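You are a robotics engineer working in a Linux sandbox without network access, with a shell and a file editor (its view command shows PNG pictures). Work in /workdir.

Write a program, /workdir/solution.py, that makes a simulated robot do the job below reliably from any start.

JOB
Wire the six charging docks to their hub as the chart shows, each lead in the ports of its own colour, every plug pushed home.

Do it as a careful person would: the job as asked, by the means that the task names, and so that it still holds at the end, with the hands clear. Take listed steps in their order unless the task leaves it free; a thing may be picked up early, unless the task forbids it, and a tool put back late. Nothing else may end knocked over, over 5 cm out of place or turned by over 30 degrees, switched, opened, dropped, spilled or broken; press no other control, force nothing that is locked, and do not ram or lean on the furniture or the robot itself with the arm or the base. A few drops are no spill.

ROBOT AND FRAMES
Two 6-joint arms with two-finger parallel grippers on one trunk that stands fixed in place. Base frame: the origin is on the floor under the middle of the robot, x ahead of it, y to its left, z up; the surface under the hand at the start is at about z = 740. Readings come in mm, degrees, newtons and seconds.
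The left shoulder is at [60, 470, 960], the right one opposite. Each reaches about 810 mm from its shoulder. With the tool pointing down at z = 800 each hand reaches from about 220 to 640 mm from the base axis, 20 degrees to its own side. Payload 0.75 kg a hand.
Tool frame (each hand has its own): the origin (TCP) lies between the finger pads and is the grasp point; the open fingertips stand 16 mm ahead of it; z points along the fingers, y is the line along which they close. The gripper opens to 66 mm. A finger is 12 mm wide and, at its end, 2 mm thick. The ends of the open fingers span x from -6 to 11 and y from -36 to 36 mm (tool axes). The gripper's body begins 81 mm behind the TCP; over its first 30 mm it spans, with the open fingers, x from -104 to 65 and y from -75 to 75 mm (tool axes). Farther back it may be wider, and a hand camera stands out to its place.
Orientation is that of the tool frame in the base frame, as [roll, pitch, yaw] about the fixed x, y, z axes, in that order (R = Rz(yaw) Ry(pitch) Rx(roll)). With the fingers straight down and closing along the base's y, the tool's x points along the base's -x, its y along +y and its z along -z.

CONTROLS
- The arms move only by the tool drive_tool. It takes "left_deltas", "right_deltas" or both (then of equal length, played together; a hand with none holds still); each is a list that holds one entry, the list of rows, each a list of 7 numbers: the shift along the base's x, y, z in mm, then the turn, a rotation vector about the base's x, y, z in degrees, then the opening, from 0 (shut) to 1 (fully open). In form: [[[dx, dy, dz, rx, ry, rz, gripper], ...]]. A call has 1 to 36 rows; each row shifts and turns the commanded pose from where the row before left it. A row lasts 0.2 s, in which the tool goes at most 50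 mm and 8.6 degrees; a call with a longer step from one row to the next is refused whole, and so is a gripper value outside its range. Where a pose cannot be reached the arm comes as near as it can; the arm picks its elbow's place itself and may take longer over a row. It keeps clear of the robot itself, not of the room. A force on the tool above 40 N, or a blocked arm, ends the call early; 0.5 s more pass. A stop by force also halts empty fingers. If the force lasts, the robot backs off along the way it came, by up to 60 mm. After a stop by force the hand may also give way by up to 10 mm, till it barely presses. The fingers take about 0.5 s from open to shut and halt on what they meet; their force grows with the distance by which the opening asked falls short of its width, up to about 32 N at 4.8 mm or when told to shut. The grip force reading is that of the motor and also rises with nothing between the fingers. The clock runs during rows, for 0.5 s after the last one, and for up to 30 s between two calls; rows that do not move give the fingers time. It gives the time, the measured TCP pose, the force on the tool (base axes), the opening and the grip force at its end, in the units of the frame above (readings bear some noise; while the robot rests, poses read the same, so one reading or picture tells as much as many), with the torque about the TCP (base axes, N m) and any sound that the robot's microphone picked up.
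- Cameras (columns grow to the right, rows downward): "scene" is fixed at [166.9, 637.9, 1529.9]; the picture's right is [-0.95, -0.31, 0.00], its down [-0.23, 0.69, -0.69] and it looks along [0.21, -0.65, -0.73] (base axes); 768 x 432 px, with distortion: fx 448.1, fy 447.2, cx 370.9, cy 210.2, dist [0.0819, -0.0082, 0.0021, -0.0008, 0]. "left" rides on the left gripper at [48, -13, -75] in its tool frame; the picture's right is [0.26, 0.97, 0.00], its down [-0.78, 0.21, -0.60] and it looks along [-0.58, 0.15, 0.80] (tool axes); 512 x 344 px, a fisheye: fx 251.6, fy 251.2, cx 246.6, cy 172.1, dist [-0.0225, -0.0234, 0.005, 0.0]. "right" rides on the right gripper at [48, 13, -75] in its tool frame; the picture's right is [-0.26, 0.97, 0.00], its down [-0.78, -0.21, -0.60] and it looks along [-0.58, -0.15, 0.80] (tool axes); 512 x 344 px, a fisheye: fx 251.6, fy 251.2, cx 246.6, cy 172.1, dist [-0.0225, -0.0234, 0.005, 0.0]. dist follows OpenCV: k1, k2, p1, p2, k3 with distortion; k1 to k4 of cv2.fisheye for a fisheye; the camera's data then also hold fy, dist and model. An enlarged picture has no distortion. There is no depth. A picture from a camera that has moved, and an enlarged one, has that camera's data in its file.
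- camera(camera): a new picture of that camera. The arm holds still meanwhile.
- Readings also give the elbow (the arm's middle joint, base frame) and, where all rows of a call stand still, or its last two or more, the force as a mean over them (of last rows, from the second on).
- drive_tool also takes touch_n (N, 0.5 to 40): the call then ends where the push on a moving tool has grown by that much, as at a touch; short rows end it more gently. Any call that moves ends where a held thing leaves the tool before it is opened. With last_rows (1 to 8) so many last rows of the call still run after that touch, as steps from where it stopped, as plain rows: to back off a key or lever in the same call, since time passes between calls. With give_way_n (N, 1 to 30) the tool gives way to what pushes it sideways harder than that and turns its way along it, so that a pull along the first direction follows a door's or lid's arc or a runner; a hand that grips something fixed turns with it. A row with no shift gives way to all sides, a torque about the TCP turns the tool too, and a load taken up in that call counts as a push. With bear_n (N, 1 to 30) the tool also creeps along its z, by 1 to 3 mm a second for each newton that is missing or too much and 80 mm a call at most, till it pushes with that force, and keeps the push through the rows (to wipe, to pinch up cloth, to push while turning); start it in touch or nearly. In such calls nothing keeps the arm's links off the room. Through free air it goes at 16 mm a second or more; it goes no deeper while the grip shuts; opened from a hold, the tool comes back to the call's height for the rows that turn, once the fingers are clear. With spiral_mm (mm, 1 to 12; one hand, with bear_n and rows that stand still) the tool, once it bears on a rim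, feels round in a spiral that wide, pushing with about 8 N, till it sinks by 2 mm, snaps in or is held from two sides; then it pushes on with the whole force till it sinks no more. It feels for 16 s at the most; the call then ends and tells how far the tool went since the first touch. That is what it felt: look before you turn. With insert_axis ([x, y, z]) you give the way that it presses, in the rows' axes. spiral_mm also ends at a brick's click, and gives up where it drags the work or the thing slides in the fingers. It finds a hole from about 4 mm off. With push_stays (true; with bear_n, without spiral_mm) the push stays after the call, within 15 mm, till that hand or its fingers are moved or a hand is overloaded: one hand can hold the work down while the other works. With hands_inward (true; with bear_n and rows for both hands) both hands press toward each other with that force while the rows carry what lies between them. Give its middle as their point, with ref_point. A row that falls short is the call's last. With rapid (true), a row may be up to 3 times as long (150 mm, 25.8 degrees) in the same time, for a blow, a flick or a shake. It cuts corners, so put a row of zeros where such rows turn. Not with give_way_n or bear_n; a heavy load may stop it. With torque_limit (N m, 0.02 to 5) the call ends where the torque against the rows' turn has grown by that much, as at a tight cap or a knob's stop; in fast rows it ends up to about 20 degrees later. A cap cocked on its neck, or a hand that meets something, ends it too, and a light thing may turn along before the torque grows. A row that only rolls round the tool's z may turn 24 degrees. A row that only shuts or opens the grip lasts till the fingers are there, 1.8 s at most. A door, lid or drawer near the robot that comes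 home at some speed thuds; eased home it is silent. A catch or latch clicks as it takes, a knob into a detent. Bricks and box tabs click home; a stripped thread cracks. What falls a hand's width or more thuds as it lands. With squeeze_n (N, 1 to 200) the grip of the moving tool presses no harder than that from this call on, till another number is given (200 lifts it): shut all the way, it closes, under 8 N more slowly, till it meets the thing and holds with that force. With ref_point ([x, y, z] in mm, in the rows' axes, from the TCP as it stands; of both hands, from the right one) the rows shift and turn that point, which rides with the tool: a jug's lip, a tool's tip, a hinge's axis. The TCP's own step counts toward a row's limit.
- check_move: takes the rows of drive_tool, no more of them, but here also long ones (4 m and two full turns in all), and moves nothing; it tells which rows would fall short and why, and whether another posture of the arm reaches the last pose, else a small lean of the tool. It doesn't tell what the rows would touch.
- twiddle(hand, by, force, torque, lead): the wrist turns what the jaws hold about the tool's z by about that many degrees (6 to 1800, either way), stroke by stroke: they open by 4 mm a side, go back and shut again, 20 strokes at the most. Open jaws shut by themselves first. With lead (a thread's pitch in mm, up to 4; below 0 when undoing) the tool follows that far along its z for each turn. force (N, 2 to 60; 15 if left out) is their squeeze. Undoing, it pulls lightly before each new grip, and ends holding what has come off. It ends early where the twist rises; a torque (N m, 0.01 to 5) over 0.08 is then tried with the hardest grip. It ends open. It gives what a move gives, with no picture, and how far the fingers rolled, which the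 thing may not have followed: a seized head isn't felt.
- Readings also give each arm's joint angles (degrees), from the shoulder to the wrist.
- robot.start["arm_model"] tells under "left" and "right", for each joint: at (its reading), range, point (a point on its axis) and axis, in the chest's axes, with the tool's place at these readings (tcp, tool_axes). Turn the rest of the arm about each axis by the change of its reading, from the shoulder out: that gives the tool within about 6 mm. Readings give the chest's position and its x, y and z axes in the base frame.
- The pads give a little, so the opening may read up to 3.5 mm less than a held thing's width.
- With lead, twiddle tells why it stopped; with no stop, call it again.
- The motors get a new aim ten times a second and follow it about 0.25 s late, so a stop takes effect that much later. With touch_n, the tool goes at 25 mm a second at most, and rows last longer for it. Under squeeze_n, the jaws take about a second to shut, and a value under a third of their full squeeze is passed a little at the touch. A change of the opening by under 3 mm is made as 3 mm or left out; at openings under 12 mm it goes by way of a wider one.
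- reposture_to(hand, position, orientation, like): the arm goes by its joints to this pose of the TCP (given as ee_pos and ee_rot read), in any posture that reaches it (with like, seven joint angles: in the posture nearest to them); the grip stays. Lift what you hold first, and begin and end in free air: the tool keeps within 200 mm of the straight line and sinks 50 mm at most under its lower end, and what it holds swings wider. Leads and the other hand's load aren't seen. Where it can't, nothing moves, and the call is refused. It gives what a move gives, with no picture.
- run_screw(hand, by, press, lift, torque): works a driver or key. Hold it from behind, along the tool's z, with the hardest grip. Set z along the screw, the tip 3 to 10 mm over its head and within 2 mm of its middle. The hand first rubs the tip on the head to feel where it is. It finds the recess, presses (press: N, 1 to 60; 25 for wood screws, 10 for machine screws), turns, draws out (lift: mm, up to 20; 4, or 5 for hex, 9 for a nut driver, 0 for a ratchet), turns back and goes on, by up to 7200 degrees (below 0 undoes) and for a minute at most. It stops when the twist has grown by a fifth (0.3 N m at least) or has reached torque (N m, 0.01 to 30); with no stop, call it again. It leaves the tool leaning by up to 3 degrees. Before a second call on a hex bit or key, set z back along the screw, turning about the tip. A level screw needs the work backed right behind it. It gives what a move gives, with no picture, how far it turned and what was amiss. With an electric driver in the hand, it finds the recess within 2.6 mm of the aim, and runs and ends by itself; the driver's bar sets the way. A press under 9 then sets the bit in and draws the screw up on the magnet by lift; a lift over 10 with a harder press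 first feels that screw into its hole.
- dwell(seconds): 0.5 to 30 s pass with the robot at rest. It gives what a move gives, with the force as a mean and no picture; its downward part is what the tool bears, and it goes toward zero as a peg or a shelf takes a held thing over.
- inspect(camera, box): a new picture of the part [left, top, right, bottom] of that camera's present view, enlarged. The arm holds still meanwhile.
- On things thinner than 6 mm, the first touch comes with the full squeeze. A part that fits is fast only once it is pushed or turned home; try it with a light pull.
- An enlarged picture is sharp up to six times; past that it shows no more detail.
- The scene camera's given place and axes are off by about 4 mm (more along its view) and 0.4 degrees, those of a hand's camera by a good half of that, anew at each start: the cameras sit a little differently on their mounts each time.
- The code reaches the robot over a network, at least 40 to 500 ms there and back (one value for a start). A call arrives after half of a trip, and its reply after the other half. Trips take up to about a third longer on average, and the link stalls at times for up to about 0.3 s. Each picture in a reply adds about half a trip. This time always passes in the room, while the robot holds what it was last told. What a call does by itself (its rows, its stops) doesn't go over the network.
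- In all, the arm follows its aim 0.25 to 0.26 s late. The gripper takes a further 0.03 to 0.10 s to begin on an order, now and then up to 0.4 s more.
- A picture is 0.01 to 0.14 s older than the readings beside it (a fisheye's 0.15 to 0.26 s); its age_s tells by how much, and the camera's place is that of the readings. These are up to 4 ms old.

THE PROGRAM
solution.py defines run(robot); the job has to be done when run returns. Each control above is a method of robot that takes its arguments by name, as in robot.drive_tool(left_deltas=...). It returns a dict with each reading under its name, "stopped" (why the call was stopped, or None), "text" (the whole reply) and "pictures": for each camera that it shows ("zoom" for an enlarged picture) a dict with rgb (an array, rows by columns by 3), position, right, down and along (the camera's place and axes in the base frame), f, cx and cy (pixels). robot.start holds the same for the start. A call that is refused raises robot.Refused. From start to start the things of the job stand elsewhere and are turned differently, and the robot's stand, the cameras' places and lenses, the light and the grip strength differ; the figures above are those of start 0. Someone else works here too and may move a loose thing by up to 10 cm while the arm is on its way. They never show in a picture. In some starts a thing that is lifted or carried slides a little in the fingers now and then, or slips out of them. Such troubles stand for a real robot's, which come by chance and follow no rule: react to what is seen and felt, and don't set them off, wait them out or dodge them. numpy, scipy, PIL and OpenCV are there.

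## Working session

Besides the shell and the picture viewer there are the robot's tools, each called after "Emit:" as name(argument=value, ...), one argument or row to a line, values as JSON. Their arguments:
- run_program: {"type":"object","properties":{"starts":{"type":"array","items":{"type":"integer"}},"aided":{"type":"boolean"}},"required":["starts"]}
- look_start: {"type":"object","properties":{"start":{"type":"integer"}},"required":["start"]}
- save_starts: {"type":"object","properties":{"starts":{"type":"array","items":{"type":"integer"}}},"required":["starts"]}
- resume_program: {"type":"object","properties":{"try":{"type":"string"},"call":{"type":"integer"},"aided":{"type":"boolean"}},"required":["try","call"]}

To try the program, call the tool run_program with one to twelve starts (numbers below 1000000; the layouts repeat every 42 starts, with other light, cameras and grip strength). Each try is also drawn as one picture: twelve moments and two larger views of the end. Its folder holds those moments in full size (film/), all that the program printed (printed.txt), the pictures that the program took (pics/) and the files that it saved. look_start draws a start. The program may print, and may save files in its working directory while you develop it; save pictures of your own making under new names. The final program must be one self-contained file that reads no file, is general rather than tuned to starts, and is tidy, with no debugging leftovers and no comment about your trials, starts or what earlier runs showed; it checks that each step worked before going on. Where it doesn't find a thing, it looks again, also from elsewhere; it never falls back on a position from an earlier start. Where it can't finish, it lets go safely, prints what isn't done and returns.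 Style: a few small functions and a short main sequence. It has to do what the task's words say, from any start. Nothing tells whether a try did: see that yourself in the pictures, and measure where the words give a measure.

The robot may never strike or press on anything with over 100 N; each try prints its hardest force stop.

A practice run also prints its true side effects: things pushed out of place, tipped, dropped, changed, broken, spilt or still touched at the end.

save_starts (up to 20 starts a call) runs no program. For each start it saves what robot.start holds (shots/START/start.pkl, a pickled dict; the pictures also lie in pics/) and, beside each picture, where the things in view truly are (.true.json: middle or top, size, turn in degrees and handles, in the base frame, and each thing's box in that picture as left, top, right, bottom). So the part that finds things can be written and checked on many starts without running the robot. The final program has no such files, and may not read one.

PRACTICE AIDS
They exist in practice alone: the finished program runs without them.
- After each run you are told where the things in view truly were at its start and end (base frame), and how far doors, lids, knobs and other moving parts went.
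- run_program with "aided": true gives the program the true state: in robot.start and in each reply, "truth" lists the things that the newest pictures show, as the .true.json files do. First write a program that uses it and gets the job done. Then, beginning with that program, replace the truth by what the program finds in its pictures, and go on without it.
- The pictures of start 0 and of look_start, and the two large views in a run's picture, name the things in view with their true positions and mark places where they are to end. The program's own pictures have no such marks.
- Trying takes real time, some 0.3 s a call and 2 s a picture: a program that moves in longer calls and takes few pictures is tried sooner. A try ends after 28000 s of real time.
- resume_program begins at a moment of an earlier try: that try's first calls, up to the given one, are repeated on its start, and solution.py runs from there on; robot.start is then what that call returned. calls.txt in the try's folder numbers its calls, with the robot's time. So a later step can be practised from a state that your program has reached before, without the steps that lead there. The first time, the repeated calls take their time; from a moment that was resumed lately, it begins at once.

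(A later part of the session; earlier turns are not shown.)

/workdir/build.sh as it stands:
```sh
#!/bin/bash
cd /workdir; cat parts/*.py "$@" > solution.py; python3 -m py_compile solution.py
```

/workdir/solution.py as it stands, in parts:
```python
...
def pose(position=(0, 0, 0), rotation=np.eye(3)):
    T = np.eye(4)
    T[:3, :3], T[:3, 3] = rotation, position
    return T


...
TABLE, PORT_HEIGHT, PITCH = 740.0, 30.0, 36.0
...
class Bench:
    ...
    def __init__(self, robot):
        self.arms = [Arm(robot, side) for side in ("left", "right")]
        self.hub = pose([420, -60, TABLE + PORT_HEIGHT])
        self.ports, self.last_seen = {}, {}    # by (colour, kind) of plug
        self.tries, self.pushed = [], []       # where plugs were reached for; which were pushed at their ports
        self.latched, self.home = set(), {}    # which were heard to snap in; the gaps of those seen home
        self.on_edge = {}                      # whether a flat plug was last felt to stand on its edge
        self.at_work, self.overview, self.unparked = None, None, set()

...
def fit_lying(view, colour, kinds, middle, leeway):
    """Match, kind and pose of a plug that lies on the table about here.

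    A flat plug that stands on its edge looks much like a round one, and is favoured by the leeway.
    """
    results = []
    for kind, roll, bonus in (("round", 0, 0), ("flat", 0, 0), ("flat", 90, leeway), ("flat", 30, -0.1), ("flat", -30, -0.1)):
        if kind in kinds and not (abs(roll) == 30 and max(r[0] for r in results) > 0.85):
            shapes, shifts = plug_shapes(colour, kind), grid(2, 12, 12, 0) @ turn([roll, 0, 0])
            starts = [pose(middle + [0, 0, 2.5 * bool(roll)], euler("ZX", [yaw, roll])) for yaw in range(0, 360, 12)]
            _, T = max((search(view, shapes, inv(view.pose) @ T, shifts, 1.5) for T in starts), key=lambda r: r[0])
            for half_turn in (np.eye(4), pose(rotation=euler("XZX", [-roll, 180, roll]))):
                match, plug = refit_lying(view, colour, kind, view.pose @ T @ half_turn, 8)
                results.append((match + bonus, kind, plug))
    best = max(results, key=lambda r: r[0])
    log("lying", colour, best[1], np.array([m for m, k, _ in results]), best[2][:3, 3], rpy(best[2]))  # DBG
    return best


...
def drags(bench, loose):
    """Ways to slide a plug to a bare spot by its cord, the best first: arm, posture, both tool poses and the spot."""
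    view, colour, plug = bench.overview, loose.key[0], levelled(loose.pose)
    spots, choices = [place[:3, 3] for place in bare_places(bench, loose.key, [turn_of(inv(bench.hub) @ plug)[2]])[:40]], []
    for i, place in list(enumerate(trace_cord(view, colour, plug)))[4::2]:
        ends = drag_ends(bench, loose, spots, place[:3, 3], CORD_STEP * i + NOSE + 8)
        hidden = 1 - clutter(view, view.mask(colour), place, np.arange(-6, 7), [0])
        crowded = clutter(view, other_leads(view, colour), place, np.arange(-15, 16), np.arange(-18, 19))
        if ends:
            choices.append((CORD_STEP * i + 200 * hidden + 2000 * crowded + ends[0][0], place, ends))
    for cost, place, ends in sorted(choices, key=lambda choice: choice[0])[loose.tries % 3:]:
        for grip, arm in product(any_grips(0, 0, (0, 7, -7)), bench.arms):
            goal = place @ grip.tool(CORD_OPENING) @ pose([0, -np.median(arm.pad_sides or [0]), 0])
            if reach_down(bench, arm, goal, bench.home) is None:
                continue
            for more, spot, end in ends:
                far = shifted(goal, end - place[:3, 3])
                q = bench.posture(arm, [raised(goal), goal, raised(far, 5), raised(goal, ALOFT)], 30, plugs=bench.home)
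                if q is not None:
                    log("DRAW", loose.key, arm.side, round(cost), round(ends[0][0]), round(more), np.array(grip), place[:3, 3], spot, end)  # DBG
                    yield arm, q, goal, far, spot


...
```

```bash
cd /workdir && sed -n 341,700p parts/50_work.py; cat dbg.py
```

```text
            q = bench.posture(arm, [raised(end), raised(start, 25), start, end], 14, 0, bench.home)
            if q is not None:
                log("RAKE", loose.key, arm.side, beyond, loose.pose[:3, 3])  # DBG
                bench.travel(arm, q)
                bench.last_seen[loose.key], arm.opening = loose.pose[:3, 3] + [70 * way, 0, 0], 14
                arm.move(raised(start, 25), speed=10)
                arm.move(start, speed=5, free=False)
                show(arm, start, "rake")  # DBG
                arm.move(end, raised(end), speed=7, free=False)
                return True
    return False


# ---------------------------------------------------------------- plugging in

OFFSETS = ((0, 0), (0, 0), (0, 1.3), (0, -1.3), (1, 0), (-1, 0))  # mm aside and up, from try to try
PUSHES = ((0, 0), (8, 0), (6, 0), (5, 0), (4, 0), (2, 1.5), (2, -1.5), (2, 1), (2, -1))  # N more, and mm up
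FLUSH = 0.8


def between_fingers(view, T, points, owner):
    """The parts of a held plug's outline that the fingers neither hide nor shade."""
    return free_outline(view, T, points, owner) & ~((abs(points[:, 1]) > 4) & (abs(points[:, 0]) < 12))


def measure_held(arm, key, expected):
    """Pose of the held plug in the hand camera's frame."""
    if not holds(arm):
        raise Setback("it is not in the fingers")
    flat, wider = key[1] == "flat", arm.get("grip_width") - PLUG_WIDTH[key[1]] + 1.1
    TAG[0] = "held"  # DBG
    view, shapes = arm.look(carry(arm.tool() @ arm.mount @ expected, [-3, 0, 0]), 60), plug_shapes(*key)
    roll, results = 45 * (wider > 2.5 and not flat), []
    for pitch in (0, -10, 10, -22, 22):
        start, guess = [expected @ pose(rotation=euler("YX", [p, roll])) for p in (pitch, 0)]
        shifts = grid(1, 6, 2 if arm.pad_sides else 6, 3) @ turn([roll, 0, 0])
        T, match = fit(view, shapes, guess, [3, 3, 3, 2 if flat else 10, 8, 1 + roll / 8], seen=between_fingers,
                       start=search(view, shapes, start, shifts, 1.2)[1])
        results.append((match.mean(), T))
        if match.mean() > 0.85:
            break
    match, T = max(results, key=lambda r: r[0])
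    log("held", np.array([m for m, _ in results]), step_between(np.eye(4), inv(expected) @ T), arm.get("grip_width"))  # DBG
    LOG[-1].update(H=T, H0=expected, key=key)  # DBG
    if match < 0.45 or not -1.8 < wider < (1.8 if flat else 5.5):
        raise Setback("it doesn't sit well in the fingers")
    arm.pad_sides.append((arm.mount @ T)[1, 3])
    return T if flat else nudged(T, [0, 0, 0, turn_of(inv(T) @ expected)[0], 0, 0])


def measure_port(view, key, port, seen=None):
    """Pose of a port that is expected about here (None if it doesn't show), and how well its hole shows."""
    shapes = port_shapes(*key)
    _, T = search(view, shapes, inv(view.pose) @ port, grid(1, 6, 7, 5), 1.2)
    T, match = fit(view, shapes, T, [4, 4, 4, 0.6, 0.6, 0.6], seen=seen)
    log("port", step_between(port, view.pose @ T)[:3], match)  # DBG
    LOG[-1].update(T=T, key=key)  # DBG
    return pose((view.pose @ T)[:3, 3], port[:3, :3]) if np.sort(match)[1:].mean() > 0.35 else None, match[2]


def push(bench, arm, key, port, seat):
    """Push the held plug along the port's axis, harder and harder and at last with a wiggle; True once it is in."""
    axis, up = port[:3, 0], port[:3, 2]

    def depth():
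        return (arm.tool()[:3, 3] - seat[:3, 3]) @ axis

    def bear(force, lift=0):
        goal = shifted(seat, axis * np.clip(depth() + 2, -7, 1) + up * lift)
        q = arm.solve(goal, arm.joints())
        way = np.sign(q - arm.solve(shifted(goal, -5 * axis - 4 * lift * up), q))
        step = step_between(arm.aim, arm.command(q + arm.strain(q, port[:3, 3], force * axis), way))
        went = arm.send([stepped(arm.aim, step * min(k / 3, 1)) for k in range(1, 6)])
        log("  push", force, lift, step_between(seat, arm.tool())[:3], arm.get("ft_force"), notes(arm.reading) or "")  # DBG
        return went

    bench.pushed.append(key)
    force, arm.heard_snap = 0, False
    for more, lift in PUSHES:
        force += more * (norm(arm.get("ft_force")) < 32)
        went = bear(force, lift)
        if arm.heard_snap or not went or force > 10 and depth() < -12:
            break
    if arm.heard_snap and went:
        bear(min(force, 21))
    arm.move(arm.tool(), free=False)
    if arm.heard_snap:
        bench.latched.add(key)
    return arm.heard_snap or depth() > -4.5


def let_go(arm, key, port):
    arm.grip(PLUG_WIDTH[key[1]] + 8)
    arm.move(shifted(arm.tool(), port[:3, :3] @ [-10, 0, HOVER]), speed=8)


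def insert(bench, arm, key, expected, roll):
    """Put the held plug into its port and let go of it; a miss is drawn back and tried a little aside."""
    port, half = bench.ports[key], PLUG_WIDTH[key[1]] / 2

    def past_fingers(view, T, points, owner):
        _, y, z = (points @ turn([roll, 0, 0])).T
        return (abs(y * arm.sign - 5.5) < half + 5) & (z > -12.5)

    def way(held):
        poses = way_in(bench, key, roll, inv(arm.mount @ held))
        q = bench.posture(arm, poses, 20, 5)
        if q is None:
            raise Setback("the port is out of reach as the plug sits in the fingers")
        return q, *poses[:2]

    bench.travel(arm, way(expected)[0])
    for dy, dz in OFFSETS:
        held = measure_held(arm, key, expected)
        _, aside, ahead = way(held)
        arm.move(ahead, speed=8)
        TAG[0] = "port"  # DBG
        seen, _ = measure_port(arm.look(carry(port, [0, 0, 3]), 80), key, port, past_fingers)
        if seen is not None:
            seat = seated(seen @ pose([0, dy, dz]), roll) @ inv(arm.mount @ held)
            arm.move(shifted(seat, -24 * port[:3, 0]), speed=5)
            arm.move(shifted(seat, -14 * port[:3, 0]), speed=3)
            log("  from", step_between(seat, arm.tool()))  # DBG
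            if push(bench, arm, key, seen, seat):
                return let_go(arm, key, port)
        arm.move(ahead, aside, speed=6)
    raise Setback("it doesn't go in")


def plug_in_port(view, key, seat, hole):
    """Pose of a plug that sits in a port, straight or askew, or None."""
    shapes, seat = plug_shapes(*key), inv(view.pose) @ seat
    score, plug = search(view, shapes, seat @ pose([-3, 0, 0]), grid(0.5, 5, 1.5, 0), 1.0)
    log("straight", round(score, 2), hole)  # DBG
    if score > 0.22 and hole < 0.4:
        doubt = [5, 1, 0.3, 1 if key[1] == "flat" else 15, 1, 3]
        return view.pose @ fit(view, shapes, seat, doubt, seen=free_outline, start=plug)[0]
    starts = [seat @ inv(SEAT) @ pose(rotation=turn([0, -droop, yaw])) @ SEAT @ pose([-5, 0, 0])
              for yaw in range(-24, 25, 4) for droop in (0, 8, 16)]
    score, plug = max((search(view, shapes, T, grid(1, 4, 2, 0), 1.0) for T in starts), key=lambda r: r[0])
    log("askew", round(score, 2), step_between(seat, plug))  # DBG
    return view.pose @ plug if score > 0.4 and hole < 0.85 else None


def look_at_port(bench, key):
    """Look down on a port; gives its pose, its plug's, and how far that stands off or askew (None if there is none)."""
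    port = bench.ports[key]
    arm, tilt, roll = entries(bench, key)[0]
    bench.visit([way_in(bench, key, roll, Grip(tilt).tool())[3]], [arm])
    TAG[0] = "check"  # DBG
    view = arm.look(carry(port, [-12, 0, 5]), 95)
    seen, hole = measure_port(view, key, port)
    port = port if seen is None else seen
    plug = plug_in_port(view, key, seated(port, roll), hole)
    if plug is None:
        return port, None, None
    x, y, _ = (inv(seated(port, roll)) @ plug)[:3, 3]
    log("home?", step_between(np.eye(4), inv(seated(port, roll)) @ plug))  # DBG
    return port, plug, max(-x, 2 * abs(y) - 1.6)


def grasp_seated(bench, key, port, plug):
    """Take hold of a plug in a port and set it straight; gives the arm, its grip, and the tool's pose with the plug home."""
    arm, tilt, roll = entries(bench, key)[0]
    grip, seat = Grip(tilt, along=-3), seated(port, roll)
    tool, off = grip.tool() @ pose([0, -np.median(arm.pad_sides or [0]), 0]), inv(seat) @ plug
    start, arm.opening = seat @ pose(off[:3, 3], turn(turn_of(off) * [0, 0, 1])) @ tool, PLUG_WIDTH[key[1]] + 11
    arm.move(start @ pose([0, 0, -22]), speed=8)
    arm.move(start, speed=5, free=False)
    arm.grip(0)
    log("PRESS", key, arm.get("grip_width"))  # DBG
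    if arm.get("grip_width") < 9:
        raise Setback("the fingers missed it")
    if abs(off[1, 3]) > 1.5:
        arm.move(seat @ pose([off[0, 3], 0, 0]) @ tool, speed=2, free=False)
    return arm, grip, seat @ tool


def press_home(bench, key, port, plug):
    arm, _, seat = grasp_seated(bench, key, port, plug)
    push(bench, arm, key, port, seat)
    let_go(arm, key, port)


def pull_out(bench, key, port, plug):
    arm, grip, seat = grasp_seated(bench, key, port, plug)
    out = shifted(seat, -45 * port[:3, 0])
    log("PULL")  # DBG
    arm.move(out, raised(out, 30), speed=4, free=False)
    lay_down(bench, arm, key, grip)


# ---------------------------------------------------------------- the job


def take(bench, loose):
    """Take a plug and plug it in, or else lay it where it can be taken better; False if no hand can get at it."""
    choice, key = choose_grip(bench, loose), loose.key
    if choice is None:
        return False
    arm, q, grip, roll = choice
    log("GRIP", key, arm.side, np.array(grip), roll, arm.reading["t"])  # DBG
    bench.travel(arm, q)
    with minding(bench, arm, key, grip):
        held = pick(arm, key, loose.pose, grip)
        if roll is not None and not holds_on_edge(arm, key):
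            insert(bench, arm, key, held, roll)
    return True


def take_standing(bench, loose):
    """Take a flat plug that stands on its edge, and pass it to the other hand to plug in; False if no hand can."""
    key = loose.key
    for giver, grip, (taker, tilt, roll) in edge_grips(bench, key):
        q, rear = reach_down(bench, giver, levelled(loose.pose) @ grip.tool(), bench.home), Grip(tilt, along=-9)
        if q is not None and slack(bench, key, meeting_place(bench)) > 0:
            log("HANDOVER", key, giver.side, np.array(grip), tilt)  # DBG
            bench.travel(giver, q)
            with minding(bench, giver, key, grip), minding(bench, taker, key, rear):
                held = pick(giver, key, loose.pose, grip)
                if holds_on_edge(giver, key):
                    insert(bench, taker, key, pass_over(bench, giver, taker, held, rear), roll)
            return True
    return False


def fetch(bench, key):
    """Find a loose plug and deal with it as its place allows; further tries at one place go other ways."""
    plug, view = find_plug(bench, key)
    tries = sum(norm(place - plug[:3, 3]) < 12 for place in bench.tries)
    bench.tries.append(plug[:3, 3])
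    loose = Loose(key, plug, crowding(view, key, levelled(plug)), tries)
    log("crowded", loose.crowded, overlaid(view, key, levelled(plug)), tries)  # DBG
    if plug[0, 3] < NEAR_STAND:
        ways = rake, rake, take, draw_out
    elif overlaid(view, key, levelled(plug)) or tries and loose.crowded.max() > 0.08:
        ways = draw_out, draw_out, take, rake
    elif bench.on_edge.get(key) or key[1] == "flat" and abs(roll_of(plug)) > 45:
        ways = take_standing, take_standing, take, draw_out
    else:
        ways = take, take, draw_out, rake
    if not any(way(bench, loose) for way in np.roll(ways, -tries)):
        raise Lost("no hand can get at it where it lies")


def recover(bench):
    """After a setback, set down whatever a hand still holds, unless that is at a port, and raise the hand."""
    for arm in bench.arms:
        with suppress(Setback):
            if holds(arm) and carry(inv(bench.hub), arm.tool()[:3, 3])[0] < -45:
                arm.move(raised(arm.tool(), TABLE + 20 - arm.tool()[2, 3]), speed=6, free=False)
        with suppress(Setback):
            if holds(arm) or arm.tool()[2, 3] < TABLE + ALOFT:
                arm.grip(max(arm.opening, 24))
                arm.move(raised(arm.tool(), TABLE + ALOFT + 10 - arm.tool()[2, 3]), speed=10)


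def connect(bench, key):
    """Bring one plug home from wherever it is, and see that it is.

    A plug is home if it has snapped in and lies flush, or nearly so after a further push.
    """
    allowed, presses = max(bench.home.pop(key, 0) + 0.6, FLUSH), 0
    for _ in range(14):
        try:
            port, plug, gap = look_at_port(bench, key) if key in bench.pushed else (None, None, None)
            if gap is None:
                bench.latched.discard(key)
                allowed, presses = FLUSH, 0
                fetch(bench, key)
            elif gap > allowed and presses >= 3:
                pull_out(bench, key, port, plug)
            elif gap > allowed or key not in bench.latched and presses < 4:
                allowed, presses = 2.0, presses + 1
                press_home(bench, key, port, plug)
            else:
                bench.home[key] = gap
                return
        except Setback as setback:
            log("SETBACK", setback)  # DBG
            recover(bench)
            if isinstance(setback, Lost):
                return


def nearest_first(bench):
    """The leads' colours, those next to the ports first, so that no cord is drawn over a loose plug."""
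    for colour in COLOURS:
        with suppress(Setback):
            find_plug(bench, (colour, "flat"))
    return sorted(COLOURS, key=lambda colour: -bench.last_seen.get((colour, "flat"), [0])[0])


def run(robot):
    bench = Bench(robot)
    try:
        for arm in bench.arms:
            bench.park(arm)
        calibrate(bench)
        LOG[0].update(hub=bench.hub, ports=bench.ports)  # DBG
        keys = list(product(nearest_first(bench), PLUG_WIDTH))
        for round_ in range(6):
            pushes, late = len(bench.pushed), round_ > 1
            find_docks(bench)
            for key in filter(bench.ports.__contains__, keys):
                if key[1] == "flat" or mate_of(key) in bench.home or late:
                    connect(bench, key)
                    log("RESULT", key, key in bench.home)  # DBG
            log("PASS")  # DBG
            if len(bench.pushed) == pushes and (len(bench.home) == len(keys) or round_ > 2):
                break
            keys.sort(key=lambda key: (key in bench.home, key[1], bench.ports.get(key, bench.hub)[1, 3]))
        for arm in list(bench.unparked):
            bench.park(arm)
    except Setback as setback:
        print("Stopped:", setback)
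        recover(bench)
    finally:  # DBG
        save()  # DBG
    missing = [f"{colour} {kind}" for colour in COLOURS for kind in PLUG_WIDTH if (colour, kind) not in bench.home]
    print("Not plugged in: " + ", ".join(missing) if missing else "All twelve plugs are home.")


import pickle, time, glob
np.set_printoptions(precision=2,suppress=True,linewidth=200,legacy='1.25')
LOG=[]; TAG=['']; TXT=[]
def log(*a): TXT.append(f'[{len(LOG)-1}] '+' '.join(str(x) for x in a))
def keep(a,v): LOG.append(dict(tag=TAG[0],cam=a.side,pic={k:x for k,x in v.picture.items() if k!='rgb'},pose=v.pose,mount=a.mount,tool=a.tool(),q=a.joints(),w=float(a.get('grip_width')),t=a.reading['t']))
def show(a,G=None,t=''): log(t,a.reading['t'],'' if G is None else step_between(G,a.tool())[:3],'F',a.get('ft_force'),'w',a.get('grip_width'),a.reading['stopped'] or '',notes(a.reading) or '')
def save():
    pickle.dump(LOG,open('log.pkl','wb')); open('log.txt','w').write('\n'.join(TXT)+'\n')
    print({k:sum(k in t for t in TXT) for k in ('GRIP','  from','SETBACK','STOPPED','PRESS','lay down','RAKE','DRAW','HANDOVER','REFUSED','snap')})
def notes(r): return [x for x in r['text'].split('\n') if not x.startswith(('stops so far','left_','right_','t:','chest','left joints','right joints'))]
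def rpy(T): return Rotation.from_matrix(T[:3,:3]).as_euler('xyz',degrees=True)
def load(run):
    run=glob.glob(f'/workdir/runs/{run}')[0]; L=pickle.load(open(run+'/log.pkl','rb'))
    fs=[f for f in sorted(glob.glob(run+'/pics/*.png'),key=lambda f:int(f.split('/')[-1].split('_')[0])) if '/000_' not in f]
    for e,f in zip(L,fs): e['file']=f
    return L
def getview(e):
    v=View(dict(e['pic'],rgb=cv2.imread(e['file'])[...,::-1])); v.pose=e['pose']; return v
```

```bash
cd /workdir && cp solution.py solution_dbg_039.py && cat > mkfinal.py <<'EOF'
import glob, re, py_compile
src = ''.join(open(f).read() for f in sorted(glob.glob('parts/*.py')))
src = ''.join(l for l in src.splitlines(True) if not l.rstrip().endswith('# DBG'))
def sub(a, b):
    global src
    assert src.count(a) == 1, (a, src.count(a))
    src = src.replace(a, b)
sub("for cost, place, ends in sorted(choices", "for _, place, ends in sorted(choices")
sub("for more, spot, end in ends:", "for _, spot, end in ends:")
sub("""    best = max(results, key=lambda r: r[0])
    return best
""", """    return max(results, key=lambda r: r[0])
""")
sub("self.hub = pose([420, -60, TABLE + PORT_HEIGHT])\n",
    "self.hub = pose([420, -60, TABLE + PORT_HEIGHT])  # only to keep clear of, until it is found\n")
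sub("""    except Setback as setback:
        print("Stopped:", setback)""", """    except (Setback, robot.Refused) as setback:
        print("Stopped:", setback)""")
head = '''"""Wire six charging docks to their hub, each lead in the two ports of its own colour.

Both hands first look at the hub, which places it and corrects the arms' readings. Then each plug
is found by its colour and shape, taken, measured in the fingers, pushed into its port till it snaps,
and looked at from above. The job ends after a pass in which all twelve plugs are seen to be home.
"""
'''
open('solution.py', 'w').write(head + src)
py_compile.compile('solution.py', doraise=True)
EOF
python3 mkfinal.py && wc -l solution.py && grep -nE "DBG|\blog\(|\bshow\(|\bkeep\(|TAG|LOG|DEBUG|rpy|notes\(|pickle|open\(|print\(" solution.py
cat > unused.py <<'EOF'
import ast, builtins, symtable, collections
src=open('solution.py').read(); tree=ast.parse(src)
names=collections.Counter(n.id for n in ast.walk(tree) if isinstance(n,ast.Name) and isinstance(n.ctx,ast.Load))
attrs=collections.Counter(n.attr for n in ast.walk(tree) if isinstance(n,ast.Attribute) and isinstance(n.ctx,ast.Load))
top=symtable.symtable(src,'s','exec'); g={s.get_name() for s in top.get_symbols() if s.is_assigned() or s.is_imported() or s.is_namespace()}
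print('unused globals',[n for n in g if not names[n]])
def walk(t):
    for c in t.get_children():
        for s in c.get_symbols():
            if s.is_global() and s.get_name() not in g and not hasattr(builtins,s.get_name()): print('UNDEFINED',c.get_name(),s.get_name())
        walk(c)
walk(top)
for f in ast.walk(tree):
    if isinstance(f,ast.FunctionDef):
        ld={n.id for n in ast.walk(f) if isinstance(n,ast.Name) and isinstance(n.ctx,ast.Load)}
        st={n.id for n in ast.walk(f) if isinstance(n,ast.Name) and isinstance(n.ctx,ast.Store)}|{a.arg for a in f.args.args}
        u=[x for x in st-ld if x not in('_','self')]
        if u: print('unused in',f.name,u)
        if not names[f.name] and not attrs[f.name] and not f.name.startswith('__'): print('unused func',f.name)
print('unused attrs',{n.attr for n in ast.walk(tree) if isinstance(n,ast.Attribute) and isinstance(n.ctx,ast.Store) and not attrs[n.attr]})
print('max line',max(map(len,src.splitlines())))
EOF
python3 unused.py; cat fake.py; grep -n "#" solution.py
```

```text
1364 solution.py
1361:        print("Stopped:", setback)
1364:    print("Not plugged in: " + ", ".join(missing) if missing else "All twelve plugs are home.")
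unused globals ['run']
unused func run
unused in past_fingers ['T', 'view', 'owner']
unused attrs set()
max line 139
import pickle
from solution import *
class R:
    class Refused(Exception): pass
def bench(x=452,y=-150,yaw=0,start=10):
    r=R(); r.start=pickle.load(open(f'/workdir/shots/{start}/start.pkl','rb')); b=Bench(r); b.hub=pose([x,y,770],turn([0,0,yaw]))
    b.ports.update({(c,'flat'):b.hub@pose([0,v,0]) for c,v in HUB_Y.items()})
    b.ports.update({(c,'round'):b.hub@pose([0,v,0]) for c,v in dict(red=176,yellow=261,blue=346,green=-176,purple=-261,orange=-346).items()})
    return b
16:# ---------------------------------------------------------------- poses
56:# ---------------------------------------------------------------- arms
59:PLAY = np.array([0.08, 1.1, 0.38, 0.01, 0.05, 0.01])    # degrees by which friction makes a joint trail
60:JITTER = np.array([0.05, 0.07, 0.1, 0.2, 0.12, 0.22])   # degrees by which like moves differ
61:FLEX = np.array([0.45, 0.15, 0.145, 0.95, 0.26, 1.0])   # degrees by which a joint gives per N m
62:SPARE = np.array([5, 2, 5, 8, 5, 8])                    # degrees kept from the joints' ends
223:# ---------------------------------------------------------------- sight
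225:COLOURS = {  # in the order of the hub's ports: lowest and highest hue, least saturation, least chroma
372:# ---------------------------------------------------------------- the things (mm)
373:# Frames have x into the port and z up; a port's origin is on its face, a plug's in the middle of its body.
412:# ---------------------------------------------------------------- getting about
415:STATION = [(0.0, 26.0), (62.0, 175.0)]  # front and top of the housings and of the devices, in the hub's frame
417:TABLE_DEPTH = 255.0  # in front of the ports
444:        self.hub = pose([420, -60, TABLE + PORT_HEIGHT])  # only to keep clear of, until it is found
445:        self.ports, self.last_seen = {}, {}    # by (colour, kind) of plug
446:        self.tries, self.pushed = [], []       # where plugs were reached for; which were pushed at their ports
447:        self.latched, self.home = set(), {}    # which were heard to snap in; the gaps of those seen home
448:        self.on_edge = {}                      # whether a flat plug was last felt to stand on its edge
513:# ---------------------------------------------------------------- finding things
742:# ---------------------------------------------------------------- taking a plug and laying it down
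745:ALOFT = 125.0  # above all cords
750:ROLLS = {"flat": (0,), "round": (0, -15, 15, -22, 22)}  # about the port's axis, to keep the wrist bent
751:HOLDS = (-1, -5, -9, 3)  # places along a plug to take it by
1080:# ---------------------------------------------------------------- plugging in
1082:OFFSETS = ((0, 0), (0, 0), (0, 1.3), (0, -1.3), (1, 0), (-1, 0))  # mm aside and up, from try to try
1083:PUSHES = ((0, 0), (8, 0), (6, 0), (5, 0), (4, 0), (2, 1.5), (2, -1.5), (2, 1), (2, -1))  # N more, and mm up
1245:# ---------------------------------------------------------------- the job
```

```bash
cd /workdir && cp solution.py solution_final_a.py && md5sum solution.py && ls runs | sed 's/.*_start//' | sort -n | uniq | tr '\n' ' '
```

```text
81246a3e2fff3ab0f498a2cb89465e9b  solution.py
```

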